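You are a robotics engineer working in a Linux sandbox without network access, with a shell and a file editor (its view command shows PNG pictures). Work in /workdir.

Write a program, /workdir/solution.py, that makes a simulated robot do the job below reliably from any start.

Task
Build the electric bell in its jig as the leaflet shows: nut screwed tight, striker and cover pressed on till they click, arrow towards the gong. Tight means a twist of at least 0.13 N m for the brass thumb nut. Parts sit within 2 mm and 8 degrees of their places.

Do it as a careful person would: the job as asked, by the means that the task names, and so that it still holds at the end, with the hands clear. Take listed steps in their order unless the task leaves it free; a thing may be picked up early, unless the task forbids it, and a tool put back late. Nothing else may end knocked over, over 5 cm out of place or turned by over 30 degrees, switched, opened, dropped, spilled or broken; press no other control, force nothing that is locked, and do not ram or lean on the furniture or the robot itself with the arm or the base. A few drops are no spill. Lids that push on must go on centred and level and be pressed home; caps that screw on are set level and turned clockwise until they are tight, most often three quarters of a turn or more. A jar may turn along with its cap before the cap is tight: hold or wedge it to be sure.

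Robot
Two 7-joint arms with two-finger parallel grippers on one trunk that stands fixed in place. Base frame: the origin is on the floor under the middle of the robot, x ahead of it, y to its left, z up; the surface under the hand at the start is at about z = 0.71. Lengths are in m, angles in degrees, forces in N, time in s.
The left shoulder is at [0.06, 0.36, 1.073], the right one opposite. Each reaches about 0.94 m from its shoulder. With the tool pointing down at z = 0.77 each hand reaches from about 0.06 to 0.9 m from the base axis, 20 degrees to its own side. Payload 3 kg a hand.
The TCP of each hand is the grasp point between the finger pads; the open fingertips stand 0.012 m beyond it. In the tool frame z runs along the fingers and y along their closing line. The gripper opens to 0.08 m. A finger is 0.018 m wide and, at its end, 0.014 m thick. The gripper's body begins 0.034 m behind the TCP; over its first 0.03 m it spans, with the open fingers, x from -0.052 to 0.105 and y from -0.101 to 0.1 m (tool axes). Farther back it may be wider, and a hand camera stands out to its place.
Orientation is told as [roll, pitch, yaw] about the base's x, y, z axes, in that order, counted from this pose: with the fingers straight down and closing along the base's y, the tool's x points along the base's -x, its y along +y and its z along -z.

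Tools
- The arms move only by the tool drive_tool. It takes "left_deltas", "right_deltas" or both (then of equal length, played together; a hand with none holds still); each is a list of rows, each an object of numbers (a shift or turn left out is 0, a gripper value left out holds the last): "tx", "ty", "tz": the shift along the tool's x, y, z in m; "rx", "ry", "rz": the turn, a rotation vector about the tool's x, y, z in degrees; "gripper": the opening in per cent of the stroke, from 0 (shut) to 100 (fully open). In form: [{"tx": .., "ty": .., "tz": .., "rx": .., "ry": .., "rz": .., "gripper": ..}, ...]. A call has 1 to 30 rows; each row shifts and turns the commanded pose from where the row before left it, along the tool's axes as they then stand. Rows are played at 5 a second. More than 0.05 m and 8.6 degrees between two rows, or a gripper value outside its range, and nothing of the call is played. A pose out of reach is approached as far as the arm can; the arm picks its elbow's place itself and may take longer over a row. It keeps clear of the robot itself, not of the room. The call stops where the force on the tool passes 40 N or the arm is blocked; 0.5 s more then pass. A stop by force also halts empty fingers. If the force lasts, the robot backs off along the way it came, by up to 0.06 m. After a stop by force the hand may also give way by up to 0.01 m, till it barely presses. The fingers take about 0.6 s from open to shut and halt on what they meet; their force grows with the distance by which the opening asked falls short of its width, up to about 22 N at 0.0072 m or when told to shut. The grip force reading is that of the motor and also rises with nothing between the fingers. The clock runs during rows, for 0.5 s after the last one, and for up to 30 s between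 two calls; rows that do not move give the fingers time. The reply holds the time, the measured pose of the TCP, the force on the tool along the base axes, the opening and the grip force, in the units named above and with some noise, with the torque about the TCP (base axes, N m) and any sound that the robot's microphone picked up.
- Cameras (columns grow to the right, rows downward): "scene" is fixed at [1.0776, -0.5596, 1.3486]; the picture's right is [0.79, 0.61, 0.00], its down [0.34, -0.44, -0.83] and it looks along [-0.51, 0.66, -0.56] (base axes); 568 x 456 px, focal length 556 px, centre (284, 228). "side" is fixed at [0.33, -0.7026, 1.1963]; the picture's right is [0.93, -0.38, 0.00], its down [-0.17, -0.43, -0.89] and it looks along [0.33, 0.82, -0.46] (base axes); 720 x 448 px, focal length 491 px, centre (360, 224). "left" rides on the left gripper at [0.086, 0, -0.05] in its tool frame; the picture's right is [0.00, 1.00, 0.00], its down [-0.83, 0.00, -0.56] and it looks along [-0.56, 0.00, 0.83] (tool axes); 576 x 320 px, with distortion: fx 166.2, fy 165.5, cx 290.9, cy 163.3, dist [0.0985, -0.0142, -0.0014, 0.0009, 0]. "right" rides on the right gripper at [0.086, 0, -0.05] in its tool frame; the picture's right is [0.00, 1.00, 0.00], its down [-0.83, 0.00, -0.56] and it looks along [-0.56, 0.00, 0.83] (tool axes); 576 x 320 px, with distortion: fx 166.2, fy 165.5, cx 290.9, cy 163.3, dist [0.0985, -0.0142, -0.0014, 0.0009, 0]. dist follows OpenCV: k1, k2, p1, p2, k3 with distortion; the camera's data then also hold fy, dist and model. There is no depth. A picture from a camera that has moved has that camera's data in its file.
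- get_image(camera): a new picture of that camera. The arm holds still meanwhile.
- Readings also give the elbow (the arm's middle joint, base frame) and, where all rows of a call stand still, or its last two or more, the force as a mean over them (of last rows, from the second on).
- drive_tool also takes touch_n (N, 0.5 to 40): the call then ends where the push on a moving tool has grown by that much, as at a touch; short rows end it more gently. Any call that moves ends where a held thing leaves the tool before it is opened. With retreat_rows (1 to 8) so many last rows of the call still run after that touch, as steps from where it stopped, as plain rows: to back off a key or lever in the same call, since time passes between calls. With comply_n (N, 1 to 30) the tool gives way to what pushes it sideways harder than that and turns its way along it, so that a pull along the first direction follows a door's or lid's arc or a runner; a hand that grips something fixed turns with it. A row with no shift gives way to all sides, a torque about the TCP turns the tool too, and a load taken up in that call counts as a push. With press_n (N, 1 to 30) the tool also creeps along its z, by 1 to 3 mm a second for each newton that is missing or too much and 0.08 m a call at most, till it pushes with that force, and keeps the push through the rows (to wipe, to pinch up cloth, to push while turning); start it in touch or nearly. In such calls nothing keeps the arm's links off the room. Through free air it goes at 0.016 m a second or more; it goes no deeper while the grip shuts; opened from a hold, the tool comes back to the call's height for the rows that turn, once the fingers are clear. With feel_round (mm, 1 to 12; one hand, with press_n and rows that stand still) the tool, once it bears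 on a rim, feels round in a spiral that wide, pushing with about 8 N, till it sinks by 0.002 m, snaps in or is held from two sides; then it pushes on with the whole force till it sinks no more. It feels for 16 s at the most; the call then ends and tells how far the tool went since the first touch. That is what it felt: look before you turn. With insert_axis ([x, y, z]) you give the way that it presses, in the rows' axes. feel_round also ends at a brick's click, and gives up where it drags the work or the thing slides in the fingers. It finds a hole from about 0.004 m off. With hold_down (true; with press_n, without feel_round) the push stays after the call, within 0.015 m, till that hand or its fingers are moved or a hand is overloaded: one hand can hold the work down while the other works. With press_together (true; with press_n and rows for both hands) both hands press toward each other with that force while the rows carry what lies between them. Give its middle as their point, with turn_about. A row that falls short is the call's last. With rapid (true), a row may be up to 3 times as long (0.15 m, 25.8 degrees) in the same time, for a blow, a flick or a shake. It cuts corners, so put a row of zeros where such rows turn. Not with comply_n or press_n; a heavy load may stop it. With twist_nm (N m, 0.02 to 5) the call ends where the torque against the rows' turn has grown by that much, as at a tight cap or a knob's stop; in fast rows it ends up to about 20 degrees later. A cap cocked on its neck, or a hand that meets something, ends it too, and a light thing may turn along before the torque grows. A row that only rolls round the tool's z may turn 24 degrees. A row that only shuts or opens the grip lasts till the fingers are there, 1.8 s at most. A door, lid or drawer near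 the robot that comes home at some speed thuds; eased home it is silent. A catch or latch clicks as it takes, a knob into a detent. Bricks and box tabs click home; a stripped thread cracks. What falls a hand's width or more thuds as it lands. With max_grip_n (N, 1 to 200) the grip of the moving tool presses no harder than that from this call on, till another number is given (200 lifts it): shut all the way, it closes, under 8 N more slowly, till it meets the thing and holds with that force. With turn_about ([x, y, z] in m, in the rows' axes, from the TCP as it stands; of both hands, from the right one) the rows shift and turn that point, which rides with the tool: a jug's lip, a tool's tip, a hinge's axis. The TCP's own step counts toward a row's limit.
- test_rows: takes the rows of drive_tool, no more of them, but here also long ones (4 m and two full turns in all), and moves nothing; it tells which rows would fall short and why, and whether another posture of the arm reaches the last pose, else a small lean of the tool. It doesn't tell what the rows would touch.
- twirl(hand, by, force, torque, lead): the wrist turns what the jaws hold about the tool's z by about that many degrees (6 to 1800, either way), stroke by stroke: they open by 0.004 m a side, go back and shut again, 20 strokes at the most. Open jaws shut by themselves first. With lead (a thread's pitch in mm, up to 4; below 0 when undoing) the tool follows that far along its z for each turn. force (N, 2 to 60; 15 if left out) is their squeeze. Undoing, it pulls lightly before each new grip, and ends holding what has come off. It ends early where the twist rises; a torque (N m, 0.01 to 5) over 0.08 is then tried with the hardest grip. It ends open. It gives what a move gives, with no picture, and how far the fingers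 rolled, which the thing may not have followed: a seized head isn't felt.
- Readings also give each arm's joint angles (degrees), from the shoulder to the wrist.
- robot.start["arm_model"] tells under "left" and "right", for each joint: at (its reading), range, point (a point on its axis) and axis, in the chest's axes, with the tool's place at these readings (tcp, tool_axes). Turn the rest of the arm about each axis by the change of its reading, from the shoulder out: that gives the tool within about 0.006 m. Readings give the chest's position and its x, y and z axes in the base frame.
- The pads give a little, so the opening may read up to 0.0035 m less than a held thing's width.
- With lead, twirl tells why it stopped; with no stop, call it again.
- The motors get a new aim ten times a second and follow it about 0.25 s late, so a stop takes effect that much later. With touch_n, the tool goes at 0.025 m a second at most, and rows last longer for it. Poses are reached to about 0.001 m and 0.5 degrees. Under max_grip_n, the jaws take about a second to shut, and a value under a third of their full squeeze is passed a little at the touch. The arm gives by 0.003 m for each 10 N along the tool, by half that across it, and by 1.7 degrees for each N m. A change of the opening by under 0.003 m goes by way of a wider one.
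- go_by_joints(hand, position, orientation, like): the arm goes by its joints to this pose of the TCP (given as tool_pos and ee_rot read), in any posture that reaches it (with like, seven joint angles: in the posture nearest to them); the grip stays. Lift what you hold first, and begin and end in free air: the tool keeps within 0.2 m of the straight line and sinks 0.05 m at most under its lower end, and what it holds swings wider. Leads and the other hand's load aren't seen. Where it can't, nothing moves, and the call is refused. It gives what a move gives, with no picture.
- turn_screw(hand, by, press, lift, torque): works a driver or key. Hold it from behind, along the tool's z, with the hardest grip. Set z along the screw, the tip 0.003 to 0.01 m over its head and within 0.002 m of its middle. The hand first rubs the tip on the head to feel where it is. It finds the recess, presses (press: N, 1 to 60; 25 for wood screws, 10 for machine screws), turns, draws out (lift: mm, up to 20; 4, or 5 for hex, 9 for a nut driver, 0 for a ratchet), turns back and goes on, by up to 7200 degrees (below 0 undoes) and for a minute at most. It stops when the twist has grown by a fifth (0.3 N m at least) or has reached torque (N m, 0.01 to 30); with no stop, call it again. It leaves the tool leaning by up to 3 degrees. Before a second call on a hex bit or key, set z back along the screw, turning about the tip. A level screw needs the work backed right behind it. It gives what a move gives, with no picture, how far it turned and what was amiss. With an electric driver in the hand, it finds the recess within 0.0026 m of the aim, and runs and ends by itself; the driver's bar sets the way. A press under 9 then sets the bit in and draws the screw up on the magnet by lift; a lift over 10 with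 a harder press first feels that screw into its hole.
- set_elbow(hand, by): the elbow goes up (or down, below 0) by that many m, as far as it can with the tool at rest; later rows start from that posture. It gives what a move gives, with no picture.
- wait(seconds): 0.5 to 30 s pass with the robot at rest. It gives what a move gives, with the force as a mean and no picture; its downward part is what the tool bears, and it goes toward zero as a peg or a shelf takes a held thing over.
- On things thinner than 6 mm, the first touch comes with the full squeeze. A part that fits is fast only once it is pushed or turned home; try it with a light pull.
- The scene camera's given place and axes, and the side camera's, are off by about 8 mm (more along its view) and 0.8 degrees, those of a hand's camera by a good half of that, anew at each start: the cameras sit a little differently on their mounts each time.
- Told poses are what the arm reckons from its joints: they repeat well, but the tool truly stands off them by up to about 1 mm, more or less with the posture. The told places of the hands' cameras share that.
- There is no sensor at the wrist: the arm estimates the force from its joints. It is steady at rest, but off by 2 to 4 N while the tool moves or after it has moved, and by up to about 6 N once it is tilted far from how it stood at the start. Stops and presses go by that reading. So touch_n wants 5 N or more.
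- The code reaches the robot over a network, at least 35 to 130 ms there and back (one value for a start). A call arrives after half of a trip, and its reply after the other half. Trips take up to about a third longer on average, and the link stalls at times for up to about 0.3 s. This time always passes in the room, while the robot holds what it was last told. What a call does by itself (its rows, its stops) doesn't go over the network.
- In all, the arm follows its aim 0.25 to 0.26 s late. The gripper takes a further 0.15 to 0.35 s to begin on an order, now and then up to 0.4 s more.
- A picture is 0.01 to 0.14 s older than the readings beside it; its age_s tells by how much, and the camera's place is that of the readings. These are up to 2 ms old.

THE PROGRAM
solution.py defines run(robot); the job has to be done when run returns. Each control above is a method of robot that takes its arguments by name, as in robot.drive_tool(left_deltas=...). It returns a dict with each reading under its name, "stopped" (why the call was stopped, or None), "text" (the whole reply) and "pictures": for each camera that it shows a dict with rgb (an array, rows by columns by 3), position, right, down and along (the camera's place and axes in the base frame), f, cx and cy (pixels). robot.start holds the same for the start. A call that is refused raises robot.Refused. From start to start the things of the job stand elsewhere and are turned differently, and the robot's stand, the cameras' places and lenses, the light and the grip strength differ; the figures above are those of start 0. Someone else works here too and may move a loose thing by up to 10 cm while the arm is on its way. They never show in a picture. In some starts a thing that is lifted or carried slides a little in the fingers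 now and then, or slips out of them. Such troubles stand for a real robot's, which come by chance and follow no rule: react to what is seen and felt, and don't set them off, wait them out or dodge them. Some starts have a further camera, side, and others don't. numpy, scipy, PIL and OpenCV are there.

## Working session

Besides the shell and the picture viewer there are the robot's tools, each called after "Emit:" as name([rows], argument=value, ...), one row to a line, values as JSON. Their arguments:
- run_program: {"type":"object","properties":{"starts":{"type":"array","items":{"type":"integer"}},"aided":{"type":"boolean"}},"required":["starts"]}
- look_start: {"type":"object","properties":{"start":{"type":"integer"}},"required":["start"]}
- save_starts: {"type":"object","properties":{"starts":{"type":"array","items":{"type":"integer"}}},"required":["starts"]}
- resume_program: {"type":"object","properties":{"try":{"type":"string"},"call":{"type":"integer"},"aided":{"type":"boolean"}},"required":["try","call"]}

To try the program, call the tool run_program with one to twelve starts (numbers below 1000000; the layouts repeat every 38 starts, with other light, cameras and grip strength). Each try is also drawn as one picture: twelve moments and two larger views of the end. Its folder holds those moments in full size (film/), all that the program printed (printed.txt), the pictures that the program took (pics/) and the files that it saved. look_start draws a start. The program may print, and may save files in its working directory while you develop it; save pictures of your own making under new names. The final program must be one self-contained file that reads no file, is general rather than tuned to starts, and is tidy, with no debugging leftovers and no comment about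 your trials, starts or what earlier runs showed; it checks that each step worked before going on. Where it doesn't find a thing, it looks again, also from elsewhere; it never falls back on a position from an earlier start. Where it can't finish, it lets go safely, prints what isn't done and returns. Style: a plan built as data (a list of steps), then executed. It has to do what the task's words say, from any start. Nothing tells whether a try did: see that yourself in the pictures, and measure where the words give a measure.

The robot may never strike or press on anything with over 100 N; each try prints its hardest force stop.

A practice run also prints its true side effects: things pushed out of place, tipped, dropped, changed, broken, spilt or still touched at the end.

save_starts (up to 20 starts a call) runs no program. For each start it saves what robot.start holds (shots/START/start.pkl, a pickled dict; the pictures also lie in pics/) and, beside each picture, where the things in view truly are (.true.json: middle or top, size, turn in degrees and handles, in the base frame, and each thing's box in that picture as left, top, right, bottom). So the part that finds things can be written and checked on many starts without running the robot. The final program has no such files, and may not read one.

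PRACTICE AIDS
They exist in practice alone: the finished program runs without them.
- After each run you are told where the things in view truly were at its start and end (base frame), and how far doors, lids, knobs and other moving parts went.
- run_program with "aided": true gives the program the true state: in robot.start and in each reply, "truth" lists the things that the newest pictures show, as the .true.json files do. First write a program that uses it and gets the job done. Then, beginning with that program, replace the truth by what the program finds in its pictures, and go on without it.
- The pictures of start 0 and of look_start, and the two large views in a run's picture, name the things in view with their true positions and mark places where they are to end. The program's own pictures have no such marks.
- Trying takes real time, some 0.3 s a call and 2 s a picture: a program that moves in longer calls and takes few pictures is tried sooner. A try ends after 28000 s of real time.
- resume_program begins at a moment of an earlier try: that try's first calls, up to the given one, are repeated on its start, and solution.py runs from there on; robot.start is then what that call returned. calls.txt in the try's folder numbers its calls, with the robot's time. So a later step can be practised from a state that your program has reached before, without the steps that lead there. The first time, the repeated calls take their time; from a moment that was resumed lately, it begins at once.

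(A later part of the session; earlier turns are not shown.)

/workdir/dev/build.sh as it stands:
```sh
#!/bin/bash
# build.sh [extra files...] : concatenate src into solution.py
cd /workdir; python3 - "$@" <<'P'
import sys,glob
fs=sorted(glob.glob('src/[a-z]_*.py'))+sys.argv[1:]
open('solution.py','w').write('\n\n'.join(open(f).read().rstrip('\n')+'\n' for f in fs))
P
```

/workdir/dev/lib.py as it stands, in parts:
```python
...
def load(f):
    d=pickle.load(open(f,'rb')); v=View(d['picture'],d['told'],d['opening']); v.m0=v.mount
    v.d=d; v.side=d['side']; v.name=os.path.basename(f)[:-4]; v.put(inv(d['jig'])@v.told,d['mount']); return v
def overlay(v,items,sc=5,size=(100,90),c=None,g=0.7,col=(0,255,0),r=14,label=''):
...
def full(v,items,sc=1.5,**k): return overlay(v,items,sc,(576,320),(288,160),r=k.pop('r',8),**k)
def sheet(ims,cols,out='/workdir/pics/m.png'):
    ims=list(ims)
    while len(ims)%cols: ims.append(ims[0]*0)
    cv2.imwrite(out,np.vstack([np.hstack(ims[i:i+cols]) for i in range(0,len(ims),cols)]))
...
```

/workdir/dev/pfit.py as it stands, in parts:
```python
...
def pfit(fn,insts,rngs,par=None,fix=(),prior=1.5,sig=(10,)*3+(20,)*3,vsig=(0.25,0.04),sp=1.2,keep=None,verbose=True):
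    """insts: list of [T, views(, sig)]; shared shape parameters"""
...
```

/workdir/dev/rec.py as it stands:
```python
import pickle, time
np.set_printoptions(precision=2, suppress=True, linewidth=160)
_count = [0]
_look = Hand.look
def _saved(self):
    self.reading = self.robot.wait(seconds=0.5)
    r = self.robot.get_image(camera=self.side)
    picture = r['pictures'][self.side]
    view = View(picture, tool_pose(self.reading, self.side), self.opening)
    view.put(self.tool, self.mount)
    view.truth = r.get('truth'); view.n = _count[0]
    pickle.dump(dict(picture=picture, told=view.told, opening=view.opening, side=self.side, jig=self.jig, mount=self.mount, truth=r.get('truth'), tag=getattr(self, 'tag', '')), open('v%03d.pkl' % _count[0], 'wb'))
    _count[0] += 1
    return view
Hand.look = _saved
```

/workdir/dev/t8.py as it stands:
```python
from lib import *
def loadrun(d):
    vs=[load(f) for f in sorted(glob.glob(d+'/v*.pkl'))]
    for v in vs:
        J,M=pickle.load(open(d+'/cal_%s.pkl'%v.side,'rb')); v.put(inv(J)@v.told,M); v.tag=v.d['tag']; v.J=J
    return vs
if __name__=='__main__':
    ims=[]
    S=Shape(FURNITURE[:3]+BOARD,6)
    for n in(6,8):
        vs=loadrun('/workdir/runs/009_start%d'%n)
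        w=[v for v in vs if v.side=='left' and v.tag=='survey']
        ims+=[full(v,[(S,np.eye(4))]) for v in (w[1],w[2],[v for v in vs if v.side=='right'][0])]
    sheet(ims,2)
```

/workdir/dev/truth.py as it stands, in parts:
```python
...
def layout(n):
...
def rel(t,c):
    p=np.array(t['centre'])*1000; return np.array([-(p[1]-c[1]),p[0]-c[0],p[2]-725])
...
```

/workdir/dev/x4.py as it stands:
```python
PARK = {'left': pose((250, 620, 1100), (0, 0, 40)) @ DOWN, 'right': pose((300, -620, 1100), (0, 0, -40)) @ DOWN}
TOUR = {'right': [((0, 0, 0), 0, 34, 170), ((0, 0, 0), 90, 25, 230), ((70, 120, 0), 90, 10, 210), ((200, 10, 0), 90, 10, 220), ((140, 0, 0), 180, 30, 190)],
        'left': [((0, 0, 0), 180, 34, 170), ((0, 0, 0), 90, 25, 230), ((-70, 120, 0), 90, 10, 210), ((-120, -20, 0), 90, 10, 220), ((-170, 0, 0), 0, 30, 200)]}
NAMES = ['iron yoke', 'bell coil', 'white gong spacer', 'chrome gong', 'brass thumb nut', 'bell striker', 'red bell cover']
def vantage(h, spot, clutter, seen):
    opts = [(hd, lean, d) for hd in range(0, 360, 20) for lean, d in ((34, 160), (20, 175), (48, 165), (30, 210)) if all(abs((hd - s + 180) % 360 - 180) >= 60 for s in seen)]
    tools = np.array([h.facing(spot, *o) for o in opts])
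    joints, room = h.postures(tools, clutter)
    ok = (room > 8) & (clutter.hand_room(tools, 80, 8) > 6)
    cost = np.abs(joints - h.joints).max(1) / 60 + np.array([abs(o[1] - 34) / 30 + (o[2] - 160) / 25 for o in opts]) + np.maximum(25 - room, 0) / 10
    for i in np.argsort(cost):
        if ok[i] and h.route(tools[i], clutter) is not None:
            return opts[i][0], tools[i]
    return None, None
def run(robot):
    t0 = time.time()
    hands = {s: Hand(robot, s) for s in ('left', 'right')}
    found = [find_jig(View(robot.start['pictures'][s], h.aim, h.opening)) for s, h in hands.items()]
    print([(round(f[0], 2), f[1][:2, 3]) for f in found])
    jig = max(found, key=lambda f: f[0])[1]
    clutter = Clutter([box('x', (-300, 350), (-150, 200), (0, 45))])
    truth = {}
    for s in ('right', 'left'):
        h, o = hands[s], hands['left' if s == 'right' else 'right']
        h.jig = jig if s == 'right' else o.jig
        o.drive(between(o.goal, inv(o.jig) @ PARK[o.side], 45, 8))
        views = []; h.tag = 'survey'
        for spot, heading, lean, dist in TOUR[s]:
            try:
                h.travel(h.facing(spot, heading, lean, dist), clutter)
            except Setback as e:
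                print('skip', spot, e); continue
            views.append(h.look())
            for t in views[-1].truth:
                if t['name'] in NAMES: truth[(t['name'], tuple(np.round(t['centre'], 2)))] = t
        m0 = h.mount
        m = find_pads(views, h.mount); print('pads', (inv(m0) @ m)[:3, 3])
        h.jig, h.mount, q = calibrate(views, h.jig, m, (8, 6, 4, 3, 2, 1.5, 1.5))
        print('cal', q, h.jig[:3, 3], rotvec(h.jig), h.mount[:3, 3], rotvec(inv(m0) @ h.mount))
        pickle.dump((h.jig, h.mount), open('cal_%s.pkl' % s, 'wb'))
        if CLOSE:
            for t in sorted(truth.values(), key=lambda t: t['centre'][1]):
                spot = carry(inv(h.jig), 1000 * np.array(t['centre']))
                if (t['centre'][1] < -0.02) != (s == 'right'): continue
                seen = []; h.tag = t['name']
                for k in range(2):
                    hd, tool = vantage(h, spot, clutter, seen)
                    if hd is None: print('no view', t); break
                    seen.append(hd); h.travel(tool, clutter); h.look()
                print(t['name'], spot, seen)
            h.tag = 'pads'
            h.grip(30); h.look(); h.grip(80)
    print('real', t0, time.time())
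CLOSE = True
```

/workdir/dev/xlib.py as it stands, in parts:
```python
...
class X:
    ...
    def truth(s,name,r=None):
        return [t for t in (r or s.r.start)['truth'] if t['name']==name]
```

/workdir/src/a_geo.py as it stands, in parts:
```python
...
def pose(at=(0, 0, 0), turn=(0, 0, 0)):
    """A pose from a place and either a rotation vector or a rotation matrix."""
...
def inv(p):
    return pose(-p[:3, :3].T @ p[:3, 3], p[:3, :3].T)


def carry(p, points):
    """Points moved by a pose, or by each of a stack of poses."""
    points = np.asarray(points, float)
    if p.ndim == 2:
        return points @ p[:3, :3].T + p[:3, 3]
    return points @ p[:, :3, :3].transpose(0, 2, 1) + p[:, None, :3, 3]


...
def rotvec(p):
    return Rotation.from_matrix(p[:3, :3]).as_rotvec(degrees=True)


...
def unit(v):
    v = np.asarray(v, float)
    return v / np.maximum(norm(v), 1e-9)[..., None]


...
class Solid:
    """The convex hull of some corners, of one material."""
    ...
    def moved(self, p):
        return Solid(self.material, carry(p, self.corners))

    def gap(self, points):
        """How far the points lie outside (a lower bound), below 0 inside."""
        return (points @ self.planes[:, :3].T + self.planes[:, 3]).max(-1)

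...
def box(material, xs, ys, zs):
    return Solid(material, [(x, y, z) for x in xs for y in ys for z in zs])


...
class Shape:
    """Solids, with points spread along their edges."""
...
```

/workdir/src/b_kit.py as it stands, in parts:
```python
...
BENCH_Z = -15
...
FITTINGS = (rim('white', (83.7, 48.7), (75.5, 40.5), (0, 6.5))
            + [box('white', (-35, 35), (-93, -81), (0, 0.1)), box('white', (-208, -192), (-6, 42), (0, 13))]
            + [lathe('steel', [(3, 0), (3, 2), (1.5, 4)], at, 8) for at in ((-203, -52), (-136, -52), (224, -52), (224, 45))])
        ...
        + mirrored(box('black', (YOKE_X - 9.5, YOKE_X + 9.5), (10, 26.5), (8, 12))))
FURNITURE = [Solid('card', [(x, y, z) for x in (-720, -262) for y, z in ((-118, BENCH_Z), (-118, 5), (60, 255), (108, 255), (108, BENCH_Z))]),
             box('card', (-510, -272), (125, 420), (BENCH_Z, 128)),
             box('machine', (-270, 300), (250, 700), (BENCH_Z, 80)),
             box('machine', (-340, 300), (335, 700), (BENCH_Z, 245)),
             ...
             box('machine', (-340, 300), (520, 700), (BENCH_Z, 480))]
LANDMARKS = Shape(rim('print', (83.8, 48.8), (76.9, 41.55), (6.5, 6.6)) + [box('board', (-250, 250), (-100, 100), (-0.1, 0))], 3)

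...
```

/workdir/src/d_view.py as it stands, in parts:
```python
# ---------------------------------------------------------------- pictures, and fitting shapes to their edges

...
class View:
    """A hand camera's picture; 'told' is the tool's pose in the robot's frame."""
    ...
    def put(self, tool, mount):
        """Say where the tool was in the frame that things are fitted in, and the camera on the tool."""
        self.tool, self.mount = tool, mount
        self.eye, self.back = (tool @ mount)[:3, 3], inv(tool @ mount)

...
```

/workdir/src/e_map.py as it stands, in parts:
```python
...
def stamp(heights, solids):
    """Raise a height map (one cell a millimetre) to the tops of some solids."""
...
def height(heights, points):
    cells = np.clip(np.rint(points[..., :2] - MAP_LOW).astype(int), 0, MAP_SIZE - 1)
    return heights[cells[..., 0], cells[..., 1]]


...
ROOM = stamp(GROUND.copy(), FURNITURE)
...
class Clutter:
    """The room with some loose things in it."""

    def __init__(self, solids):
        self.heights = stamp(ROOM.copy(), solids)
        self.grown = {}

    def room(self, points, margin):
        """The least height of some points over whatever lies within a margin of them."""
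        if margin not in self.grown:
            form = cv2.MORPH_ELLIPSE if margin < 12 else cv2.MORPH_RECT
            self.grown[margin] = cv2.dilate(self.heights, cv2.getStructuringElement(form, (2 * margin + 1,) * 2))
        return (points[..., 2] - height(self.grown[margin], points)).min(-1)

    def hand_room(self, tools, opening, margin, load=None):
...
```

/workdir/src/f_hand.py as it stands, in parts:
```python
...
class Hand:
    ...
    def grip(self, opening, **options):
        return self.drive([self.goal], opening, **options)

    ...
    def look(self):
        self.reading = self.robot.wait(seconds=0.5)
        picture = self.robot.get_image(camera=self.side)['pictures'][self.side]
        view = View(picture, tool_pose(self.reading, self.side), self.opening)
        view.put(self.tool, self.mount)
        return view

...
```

View /workdir/pics/m.png

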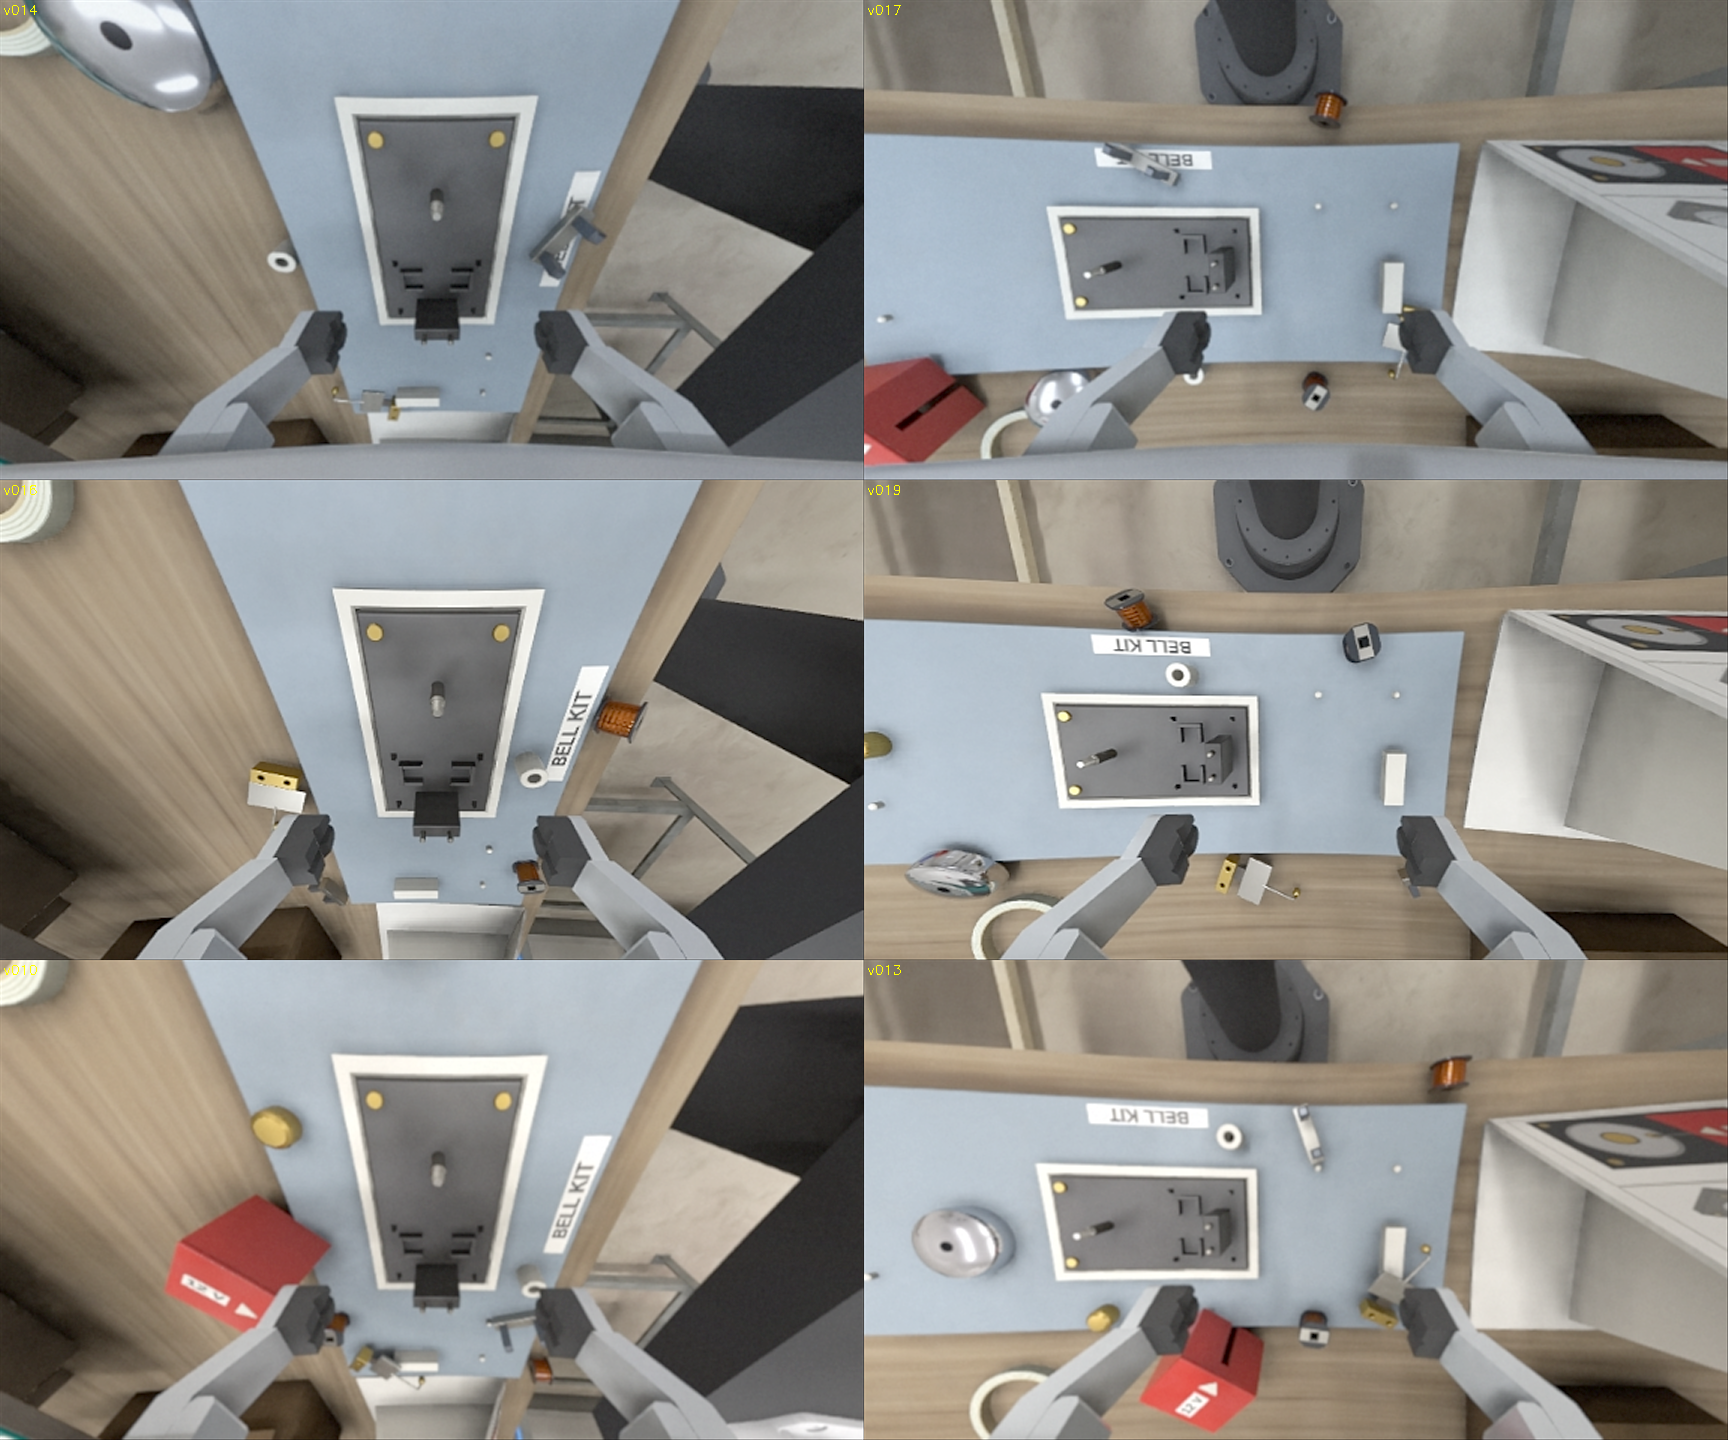

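```bash
cd /workdir && cat > dev/t10.py <<'E'
from t8 import *
from pfit import *
import truth
L,c=truth.layout(10)
for t in L:
    if t['name'] not in truth.NAMES and 'strip' not in t['name']: print(t['name'],truth.rel(t,c),t['size'],t['yaw'],t['foot_top_z'])
def leaf(a=210,y0=-96,y1=96,h=2,yt=39,zt=265,th=3,sx=125,yb=96,zs=200):
    d=unit([yt-y0,zt]); ys=y0+(yt-y0)*zs/zt
    return [box('w',(-a,a),(y0,y1),(0,h)),Solid('w',[(x,y+k*th*d[1],z-k*th*d[0]) for x in(-a,a) for y,z in((y0,h+1),(yt,zt)) for k in(0,1)]),
            Solid('w',[(x,y,z) for x in(sx-2,sx) for y,z in((y0+4,h),(yb,h),(ys+3,zs))])]
vs=loadrun('/workdir/runs/009_start6')
T=pose((-489,-9,-15),(0,0,-3))
S=Shape(leaf(),5); B=Shape([box('b',(-100,100),(-130,130),(0,140))],5);TB=pose((-383,268,-15),(0,0,4))
ims=[full(v,[(S,T),(B,TB)]) for v in (vs[17],vs[18],vs[19],vs[22])]
sheet(ims,2)
st=pickle.load(open('/workdir/shots/10/start.pkl','rb'))
E
cd dev && python3 t10.py
```

```text
bell leaflet [-483.   -8.  118.] [0.42, 0.193, 0.265] -92.0 [0.71, 0.975]
black bell base [-0.  0. 22.] [0.15, 0.08, 0.045] -90.0 [0.725, 0.77]
bell board [-0.  0. -1.] [0.5, 0.2, 0.028] -90.0 [0.71, 0.738]
wound coil [-201.  363.  212.] [0.026, 0.024, 0.019] -90.0 [0.925, 0.949]
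brown scrap box [-383.  268.   55.] [0.211, 0.266, 0.14] -86.0 [0.71, 0.85]
started masking tape roll [139. 191. -11.] [0.092, 0.092, 0.008] -90.0 [0.71, 0.718]Traceback (most recent call last):
  File "/workdir/dev/t10.py", line 6, in <module>
    if t['name'] not in truth.NAMES and 'strip' not in t['name']: print(t['name'],truth.rel(t,c),t['size'],t['yaw'],t['foot_top_z'])
                                                                                                 ~^^^^^^^^
KeyError: 'size'
```

View /workdir/pics/m.png

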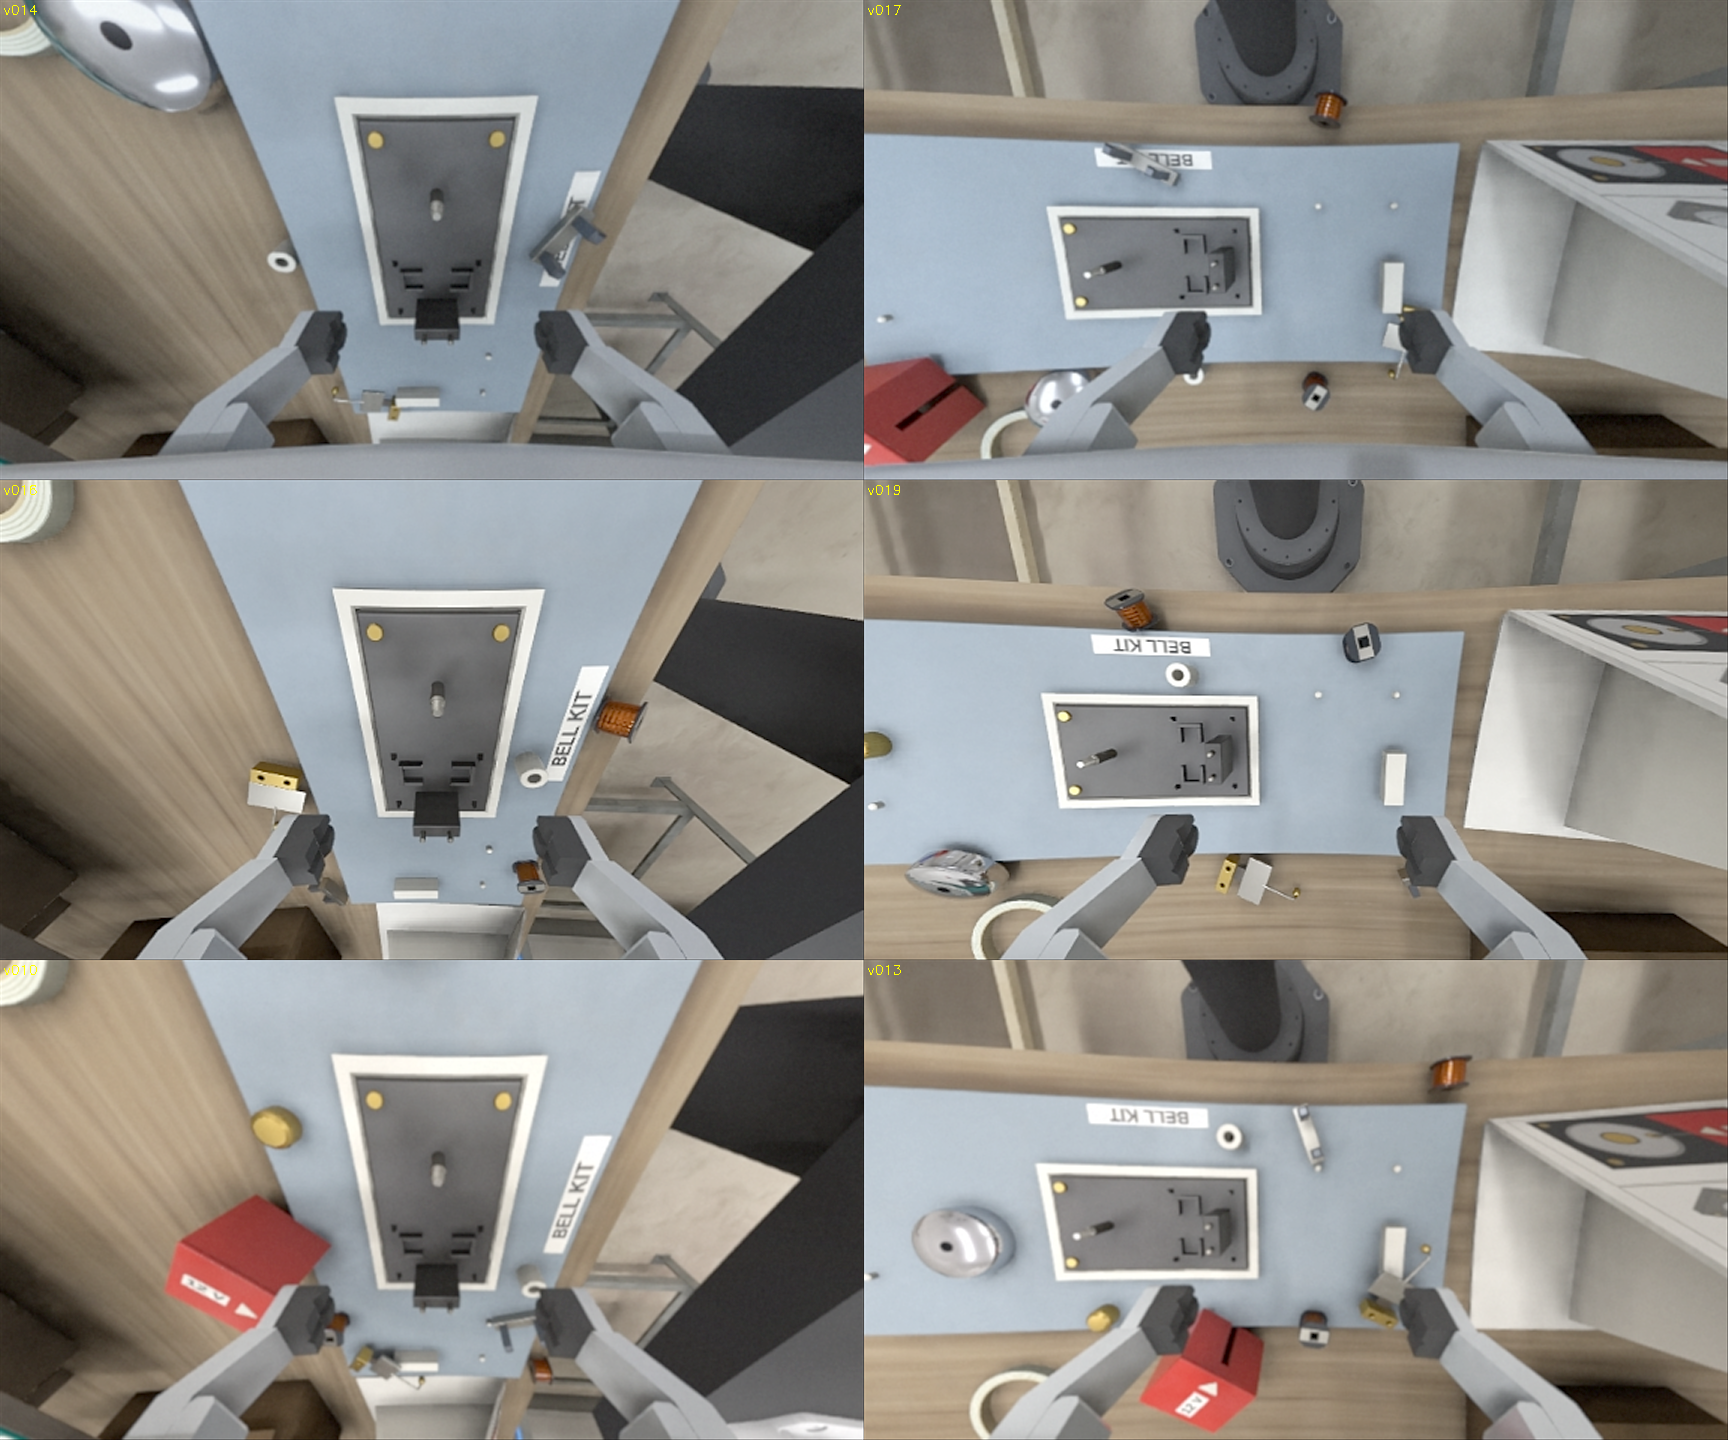

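```bash
cd /workdir/dev && sed -i "s/^    if t\['name'\] not in truth.NAMES.*/    pass/; s/(-100,100),(-130,130),(0,140)/(-105,105),(-133,133),(0,140)/; s/^ims=.*/ims=[overlay(v,[(S,T),(B,TB)],1.6,(288,320),(432,160),r=10) for v in (vs[17],vs[18],vs[19])]/; s/sheet(ims,2)/sheet(ims,3)/" t10.py && python3 t10.py && echo ok
```

```text
ok
```

View /workdir/pics/m.png

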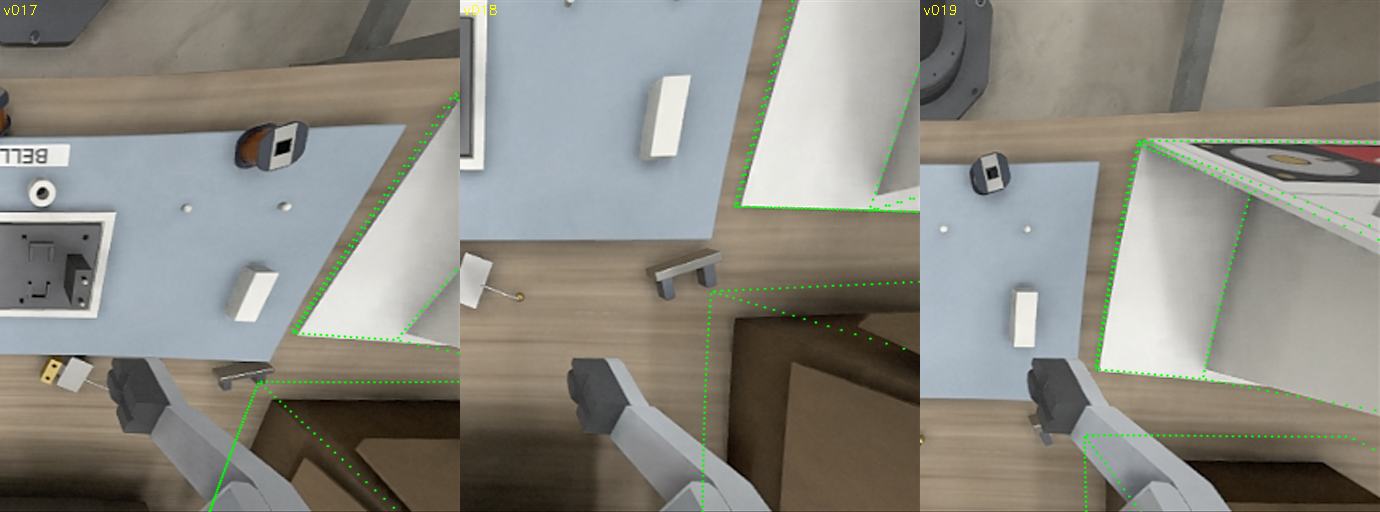

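```bash
cd /workdir/dev && cat > t11.py <<'E'
from t8 import *
from pfit import *
import truth
def leaf(a=210,y0=-96,y1=96,h=2,yt=39,zt=265,th=3,sx=125,yb=96,zs=200):
    d=unit([yt-y0,zt]); ys=y0+(yt-y0)*zs/zt
    return [box('w',(-a,a),(y0,y1),(0,h)),Solid('w',[(x,y+k*th*d[1],z-k*th*d[0]) for x in(-a,a) for y,z in((y0,h+1),(yt,zt)) for k in(0,1)]),
            Solid('w',[(x,y,z) for x in(sx-2,sx) for y,z in((y0+4,h),(yb,h),(ys+3,zs))])]
vs=loadrun('/workdir/runs/009_start6')
T=pose((-489,-9,-15),(0,0,-3))
I=[[T,[v for v in vs if v.side=='left'],(1,1,.01,.01,.01,.5)]]
p=pfit(leaf,I,(4,3,2,2),fix=('a','zt','zs'),prior=10,sp=5); print(I[0][0][:3,3],rotvec(I[0][0]))
S=Shape(leaf(**p),5); B=Shape([box('b',(-105,105),(-133,133),(0,140))],5);TB=pose((-383,268,-15),(0,0,4))
ims=[]
for n,cam in((10,'scene'),(11,'scene'),(17,'scene'),(19,'scene'),(10,'left'),(11,'left')):
    st=pickle.load(open('/workdir/shots/%d/start.pkl'%n,'rb')); L,c=truth.layout(n)
    v=View(st['pictures'][cam],np.eye(4),80); J=pose((c[0],c[1],725),(0,0,-90)); v.put(inv(J),v.mount)
    t=[t for t in L if t['name']=='bell leaflet'][0]; r=truth.rel(t,c)
    ims.append(overlay(v,[(S,pose((r[0],r[1],-15),(0,0,t['yaw']+90))),(B,TB)],2,(280,220),(-330,150,100),r=10))
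sheet(ims,3)
E
python3 t11.py
```

```text
leaf res 0.87 found 0.42 y0=-96.05(0.98) y1=96.62(0.99) h=1.65(0.13) yt=41.82(1.07) th=2.68(0.14) sx=126.56(0.17) yb=95.21(1.01)
[-490.8    -8.88  -15.  ] [ 0.   -0.   -2.93]
```

View /workdir/pics/m.png

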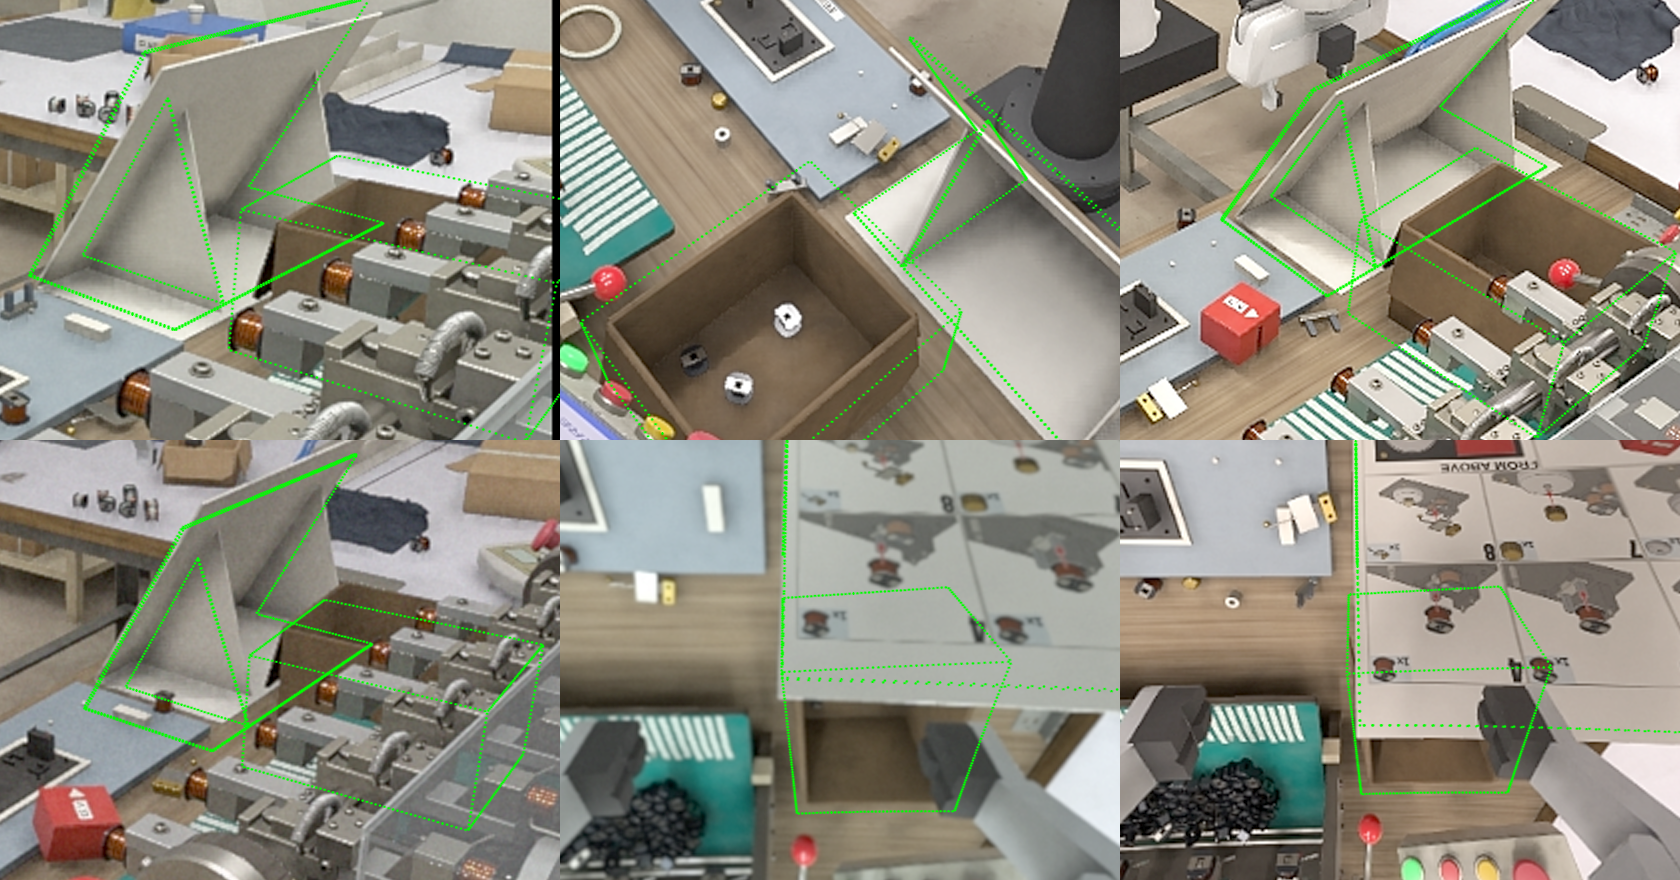

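```bash
cd /workdir && python3 - <<'E'
s=open('src/b_kit.py').read()
a=s.index("FURNITURE = ["); b=s.index("             box('machine', (-270, 300)")
s=s[:a]+"FURNITURE = [box('card', (-97, 97), (-120, 120), (0, 142)).moved(pose((-383, 268, BENCH_Z), (0, 0, 4))),\n"+s[b:]
s=s.replace("LANDMARKS =","""LEAFLET = [box('print', (-210, 210), (-96, 96.5), (0, 1.7)),
           Solid('card', [(x, y, z) for x in (-210, 210) for y, z in ((-96, 3), (-93, 2), (46, 265), (49, 263))]),
           Solid('card', [(x, y, z) for x in (-127, 127) for y, z in ((-92, 2), (95, 2), (15, 200))])]
LANDMARKS =""")
s=s.replace("box('white', (-35, 35), (-93, -81), (0, 0.1))","box('white', (-45, 45), (-95, -79), (0, 0.1))")
open('src/b_kit.py','w').write(s)
s=open('src/e_map.py').read()
s=s.replace('''    def __init__(self, solids):
        self.heights = stamp(ROOM.copy(), solids)
        self.grown = {}
''','''    def __init__(self, solids, overhangs=()):
        self.heights, self.overhangs = stamp(ROOM.copy(), solids), overhangs
        self.grown = {}
''')
s=s.replace('''        return (points[..., 2] - height(self.grown[margin], points)).min(-1)
''','''        room = points[..., 2] - height(self.grown[margin], points)
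        for solid in self.overhangs:
            near = points[..., 0] < solid.corners[:, 0].max() + margin + 12
            room[near] = np.minimum(room[near], 10 * (solid.gap(points[near]) - margin))
        return room.min(-1)
''')
open('src/e_map.py','w').write(s)
s=open('dev/x4.py').read()
s=s.replace("((0, 0, 0), 0, 34, 170), ((0, 0, 0), 90, 25, 230), ((70","((0, 0, 0), 180, 34, 170), ((0, 0, 0), 90, 25, 230), ((70").replace("((140, 0, 0), 180, 30, 190)","((200, 0, 0), 0, 25, 200)")
s=s.replace("'left': [((0, 0, 0), 180, 34, 170)","'left': [((0, 0, 0), 0, 34, 170)").replace("((-170, 0, 0), 0, 30, 200)","((-180, 0, 0), 180, 28, 220)")
s=s.replace("clutter = Clutter([box('x', (-300, 350), (-150, 200), (0, 45))])","""clutter = Clutter([box('x', (-300, 350), (-150, 200), (0, 45))], [Solid('card', np.vstack([carry(pose((-472, y, -15)), s.corners) for y in (-25, 15)])) for s in LEAFLET[1:]])""")
s=s.replace("((34, 160), (20, 175), (48, 165), (30, 210))","((34, 160), (20, 175), (48, 165), (30, 210), (56, 185))")
s=s.replace("; print('pads', (inv(m0) @ m)[:3, 3])","").replace("print(t['name'], spot, seen)","pass").replace("print('no view', t)","print('no view', t['name'], spot)").replace("    print([(round(f[0], 2), f[1][:2, 3]) for f in found])\n","")
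s=s.replace("print('cal', q, h.jig[:3, 3], rotvec(h.jig), h.mount[:3, 3], rotvec(inv(m0) @ h.mount))","print(round(max(f[0] for f in found), 2), round(q, 2), h.jig[:3, 3])").replace("print('real', t0, time.time())","print(round(time.time() - t0))")
s=s.replace("            h.tag = 'pads'\n            h.grip(30); h.look(); h.grip(80)\n","")
open('dev/x4.py','w').write(s)
E
dev/build.sh dev/rec.py dev/x4.py && python3 -c "import solution"; (for i in 1 2 3 4 5 6; do sleep 45; free -m | sed -n 2p; uptime; done > /tmp/load.txt &) 
```

```text
(no output)
```

Emit:
run_program(starts=[0,7,9,11,14,17,18,19,25,29,33,37], aided=true)

```text
start 0: the program ran to its end; ended at 124 s after 82 calls; force stops 0; side effects: none; picture: runs/010_start0/film.png
truly, at the start (base frame, m): iron yoke middle [0.606, 0.086, 0.739], turned -81.0 degrees; bell coil middle [0.438, 0.101, 0.734], turned -102.0 degrees; bell coil middle [0.409, 0.191, 0.723], turned 89.0 degrees; white gong spacer middle [0.529, -0.236, 0.734], turned 45.0 degrees; chrome gong middle [0.436, 0.001, 0.733], turned -83.0 degrees; brass thumb nut middle [0.527, -0.31, 0.717], turned 106.0 degrees; bell striker middle [0.61, 0.176, 0.731], turned -115.0 degrees; red bell cover middle [0.672, -0.232, 0.741], turned 14.0 degrees; wound coil middle [0.898, -0.126, 0.937], turned -90.0 degrees; bell leaflet middle [0.521, 0.454, 0.843], turned -92.0 degrees; wound coil middle [0.898, -0.226, 0.937], turned -90.0 degrees; wound coil middle [0.898, -0.026, 0.937], turned -90.0 degrees; tape strip middle [0.81, -0.129, 0.8], turned -87.0 degrees; tape strip middle [0.809, -0.113, 0.8], turned -87.0 degrees; tape strip middle [0.81, -0.1, 0.8], turned -86.0 degrees; tape strip middle [0.807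, -0.085, 0.8], turned -86.0 degrees
truly, at the end (base frame, m): iron yoke middle [0.606, 0.086, 0.739], turned -81.0 degrees; bell coil middle [0.438, 0.101, 0.734], turned -102.0 degrees; bell coil middle [0.409, 0.191, 0.723], turned 89.0 degrees; white gong spacer middle [0.529, -0.236, 0.734], turned 45.0 degrees; chrome gong middle [0.436, 0.001, 0.733], turned -83.0 degrees; brass thumb nut middle [0.527, -0.31, 0.717], turned 106.0 degrees; bell striker middle [0.61, 0.176, 0.731], turned -115.0 degrees; red bell cover middle [0.672, -0.232, 0.741], turned 14.0 degrees; black bell base middle [0.535, -0.027, 0.747], turned -90.0 degrees; bell board middle [0.535, -0.027, 0.724], turned -90.0 degrees; bell leaflet middle [0.521, 0.454, 0.843], turned -92.0 degrees; tape strip middle [0.807, 0.062, 0.8], turned -87.0 degrees; tape strip middle [0.808, 0.047, 0.8], turned -87.0 degrees; brown scrap box middle [0.803, 0.356, 0.78], turned -86.0 degrees; tape strip middle [0.806, 0.031, 0.8], turned -87.0 degrees; tape strip middle [0.81, 0.017, 0.8], turned -87.0 degrees
truly, parts that move: tape strip length turns from 0 (shut) to 110 (open) degrees: -0.1 at the start, -0.1 to -0.1 on the way, -0.1 at the end; tape strip length turns from 0 (shut) to 110 (open) degrees: -0.1 at the start, -0.1 to -0.1 on the way, -0.1 at the end; tape strip length turns from 0 (shut) to 110 (open) degrees: -0.1 at the start, -0.1 to -0.1 on the way, -0.1 at the end; tape strip length turns from 0 (shut) to 110 (open) degrees: 0.1 at the start, 0.1 to 0.1 on the way, 0.1 at the end; tape strip length turns from 0 (shut) to 110 (open) degrees: 0.1 at the start, 0.1 to 0.1 on the way, 0.1 at the end; tape strip length turns from 0 (shut) to 110 (open) degrees: 0 at the start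, 0 to 0 on the way, 0 at the end; tape strip length turns from 0 (shut) to 110 (open) degrees: -0.1 at the start, -0.1 to -0.1 on the way, -0.1 at the end; tape strip length turns from 0 (shut) to 110 (open) degrees: -0.1 at the start, -0.1 to -0.1 on the way, -0.1 at the end
0.62 0.66 [535.03 -27.03 724.16]
0.62 0.72 [534.97 -27.28 724.4 ]
219

start 7: the program ran to its end; ended at 122 s after 80 calls; force stops 0; side effects: none; picture: runs/010_start7/film.png
truly, at the start (base frame, m): iron yoke middle [0.716, 0.177, 0.715], turned 25.0 degrees; bell coil middle [0.568, 0.088, 0.734], turned 103.0 degrees; bell coil middle [0.622, 0.196, 0.734], turned -61.0 degrees; white gong spacer middle [0.552, -0.335, 0.718], turned -33.0 degrees; chrome gong middle [0.689, -0.261, 0.728], turned -28.0 degrees; brass thumb nut middle [0.528, -0.216, 0.732], turned -134.0 degrees; bell striker middle [0.664, 0.1, 0.726], turned -5.0 degrees; red bell cover middle [0.677, -0.165, 0.748], turned -174.0 degrees; black bell base middle [0.585, -0.027, 0.747], turned -90.0 degrees; tape strip middle [0.858, -0.203, 0.8], turned -85.0 degrees; bell board middle [0.585, -0.027, 0.724], turned -90.0 degrees; started masking tape roll middle [0.776, -0.166, 0.714], turned -90.0 degrees; bell leaflet middle [0.594, 0.452, 0.843], turned -91.0 degrees; tape strip length middle [0.87, -0.202, 0.8], turned to -0.1 degrees (shut 0.0, open 110.0); tape strip length middle [0.882, -0.201, 0.8], turned to 0.1 degrees (shut 0.0, open 110.0); tape strip length middle [0.894, -0.2, 0.8], turned to -0.0 degrees (shut 0.0, open 110.0)
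truly, at the end (base frame, m): iron yoke middle [0.716, 0.177, 0.715], turned 25.0 degrees; bell coil middle [0.568, 0.088, 0.734], turned 103.0 degrees; bell coil middle [0.622, 0.196, 0.734], turned -61.0 degrees; white gong spacer middle [0.552, -0.335, 0.718], turned -33.0 degrees; chrome gong middle [0.689, -0.261, 0.728], turned -28.0 degrees; brass thumb nut middle [0.528, -0.216, 0.732], turned -134.0 degrees; bell striker middle [0.664, 0.1, 0.726], turned -5.0 degrees; red bell cover middle [0.677, -0.165, 0.748], turned -174.0 degrees; black bell base middle [0.585, -0.027, 0.747], turned -90.0 degrees; bell board middle [0.585, -0.027, 0.724], turned -90.0 degrees; tape strip length middle [0.884, 0.093, 0.8], turned to 0.1 degrees (shut 0.0, open 110.0); tape strip length middle [0.895, 0.079, 0.8], turned to -0.0 degrees (shut 0.0, open 110.0); tape strip length middle [0.906, 0.11, 0.8], turned to 0.0 degrees (shut 0.0, open 110.0); tape strip length middle [0.908, 0.094, 0.8], turned to 0.0 degrees (shut 0.0, open 110.0); tape strip length middle [0.907, 0.079, 0.8], turned to 0.0 degrees (shut 0.0, open 110.0); tape strip middle [0.857, -0.011, 0.8], turned -87.0 degrees
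truly, parts that move: tape strip length turns from 0 (shut) to 110 (open) degrees: -0.1 at the start, -0.1 to -0.1 on the way, -0.1 at the end; tape strip length turns from 0 (shut) to 110 (open) degrees: 0.1 at the start, 0.1 to 0.1 on the way, 0.1 at the end; tape strip length turns from 0 (shut) to 110 (open) degrees: -0 at the start, -0 to -0 on the way, -0 at the end; tape strip length turns from 0 (shut) to 110 (open) degrees: -0.1 at the start, -0.1 to -0.1 on the way, -0.1 at the end; tape strip length turns from 0 (shut) to 110 (open) degrees: -0.1 at the start, -0.1 to -0.1 on the way, -0.1 at the end; tape strip length turns from 0 (shut) to 110 (open) degrees: -0.1 at the start, -0.1 to -0.1 on the way, -0.1 at the end; tape strip length turns from 0 (shut) to 110 (open) degrees: -0.1 at the start, -0.1 to -0.1 on the way, -0.1 at the end; tape strip length turns from 0 (shut) to 110 (open) degrees: 0.1 at the start, 0.1 to 0.1 on the way, 0.1 at the end
0.53 0.72 [584.6  -26.67 724.48]
skip (-70, 120, 0) no clear way for the left hand
0.53 0.76 [584.31 -28.02 724.22]
202

start 9: the program ran to its end; ended at 129 s after 78 calls; force stops 0; side effects: none; picture: runs/010_start9/film.png
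truly, at the start (base frame, m): iron yoke middle [0.671, -0.06, 0.739], turned 162.0 degrees; bell coil middle [0.722, 0.193, 0.722], turned 78.0 degrees; bell coil middle [0.677, -0.001, 0.734], turned -143.0 degrees; white gong spacer middle [0.571, 0.131, 0.734], turned 17.0 degrees; chrome gong middle [0.62, -0.273, 0.718], turned 13.0 degrees; brass thumb nut middle [0.714, 0.057, 0.717], turned 151.0 degrees; bell striker middle [0.555, 0.244, 0.731], turned -169.0 degrees; red bell cover middle [0.51, -0.234, 0.744], turned 106.0 degrees; bell leaflet middle [0.571, 0.502, 0.843], turned -88.0 degrees; wound coil middle [0.948, 0.224, 0.937], turned -90.0 degrees; brown scrap box middle [0.853, 0.406, 0.78], turned -86.0 degrees; turret clamp lever middle [0.972, 0.32, 0.914], turned to -0.0 degrees (shut 0.0, open 55.0); broken bobbin middle [0.8, 0.37, 0.723], turned -90.0 degrees; wound coil middle [0.948, 0.124, 0.937], turned -90.0 degrees; red stop button middle [0.991, 0.42, 0.933], slid to -0.0 (shut 0.0, open 0.004); emergency stop knob middle [0.96, 0.504, 0.946], slid to 0.0 (shut 0.0, open 0.007)
truly, at the end (base frame, m): iron yoke middle [0.671, -0.06, 0.739], turned 162.0 degrees; bell coil middle [0.722, 0.193, 0.722], turned 78.0 degrees; bell coil middle [0.677, -0.001, 0.734], turned -143.0 degrees; white gong spacer middle [0.571, 0.131, 0.734], turned 17.0 degrees; chrome gong middle [0.62, -0.273, 0.718], turned 13.0 degrees; brass thumb nut middle [0.714, 0.057, 0.717], turned 151.0 degrees; bell striker middle [0.555, 0.244, 0.731], turned -169.0 degrees; red bell cover middle [0.497, -0.281, 0.733], turned 90.0 degrees; black bell base middle [0.585, 0.023, 0.747], turned -90.0 degrees; bell board middle [0.585, 0.023, 0.724],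 turned -90.0 degrees; broken bobbin middle [0.8, 0.37, 0.723], turned -90.0 degrees; bell leaflet middle [0.571, 0.502, 0.843], turned -88.0 degrees; brown scrap box middle [0.853, 0.406, 0.78], turned -86.0 degrees; broken bobbin middle [0.9, 0.35, 0.723], turned -10.0 degrees; broken bobbin middle [0.88, 0.4, 0.723], turned -50.0 degrees; wound coil middle [0.948, 0.224, 0.937], turned -90.0 degrees
truly, parts that move: turret clamp lever turns from 0 (shut) to 55 (open) degrees: -0 at the start, -0 to -0 on the way, -0 at the end; red stop button slides from 0 (shut) to 4 (open) mm: -0 at the start, -0 to -0 on the way, -0 at the end; emergency stop knob slides from 0 (shut) to 7 (open) mm: 0 at the start, 0 to 0 on the way, 0 at the end; tape strip length turns from 0 (shut) to 110 (open) degrees: -0.1 at the start, -0.1 to -0.1 on the way, -0.1 at the end; tape strip length turns from 0 (shut) to 110 (open) degrees: -0.1 at the start, -0.1 to -0.1 on the way, -0.1 at the end; tape strip length turns from 0 (shut) to 110 (open) degrees: -0.1 at the start, -0.1 to -0.1 on the way, -0.1 at the end; tape strip length turns from 0 (shut) to 110 (open) degrees: 0.1 at the start, 0.1 to 0.1 on the way, 0.1 at the end; tape strip length turns from 0 (shut) to 110 (open) degrees: -0.1 at the start, -0.1 to -0.1 on the way, -0.1 at the end
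skip (70, 120, 0) no clear way for the right hand
0.61 0.74 [584.87  23.07 723.97]
0.61 0.74 [584.83  22.85 724.37]
214

start 11: the program ran to its end; ended at 133 s after 77 calls; force stops 0; side effects: none; picture: runs/010_start11/film.png
truly, at the start (base frame, m): iron yoke middle [0.758, 0.086, 0.732], turned -121.0 degrees; bell coil middle [0.54, 0.068, 0.734], turned 11.0 degrees; bell coil middle [0.754, -0.121, 0.719], turned -36.0 degrees; white gong spacer middle [0.776, -0.016, 0.719], turned 167.0 degrees; chrome gong middle [0.545, -0.203, 0.733], turned 90.0 degrees; brass thumb nut middle [0.748, -0.066, 0.717], turned -114.0 degrees; bell striker middle [0.642, 0.088, 0.736], turned -75.0 degrees; red bell cover middle [0.602, -0.408, 0.742], turned -11.0 degrees; bell leaflet middle [0.624, 0.362, 0.843], turned -89.0 degrees; black bell base middle [0.635, -0.127, 0.747], turned -90.0 degrees; bell board middle [0.635, -0.127, 0.724], turned -90.0 degrees; started masking tape roll middle [0.826, -0.266, 0.714], turned -90.0 degrees; broken bobbin middle [0.85, 0.22, 0.723], turned -90.0 degrees; brown scrap box middle [0.903, 0.256, 0.78], turned -86.0 degrees; tape strip middle [0.907, -0.325, 0.8], turned -85.0 degrees; tape strip middle [0.908, -0.303, 0.8], turned -85.0 degrees
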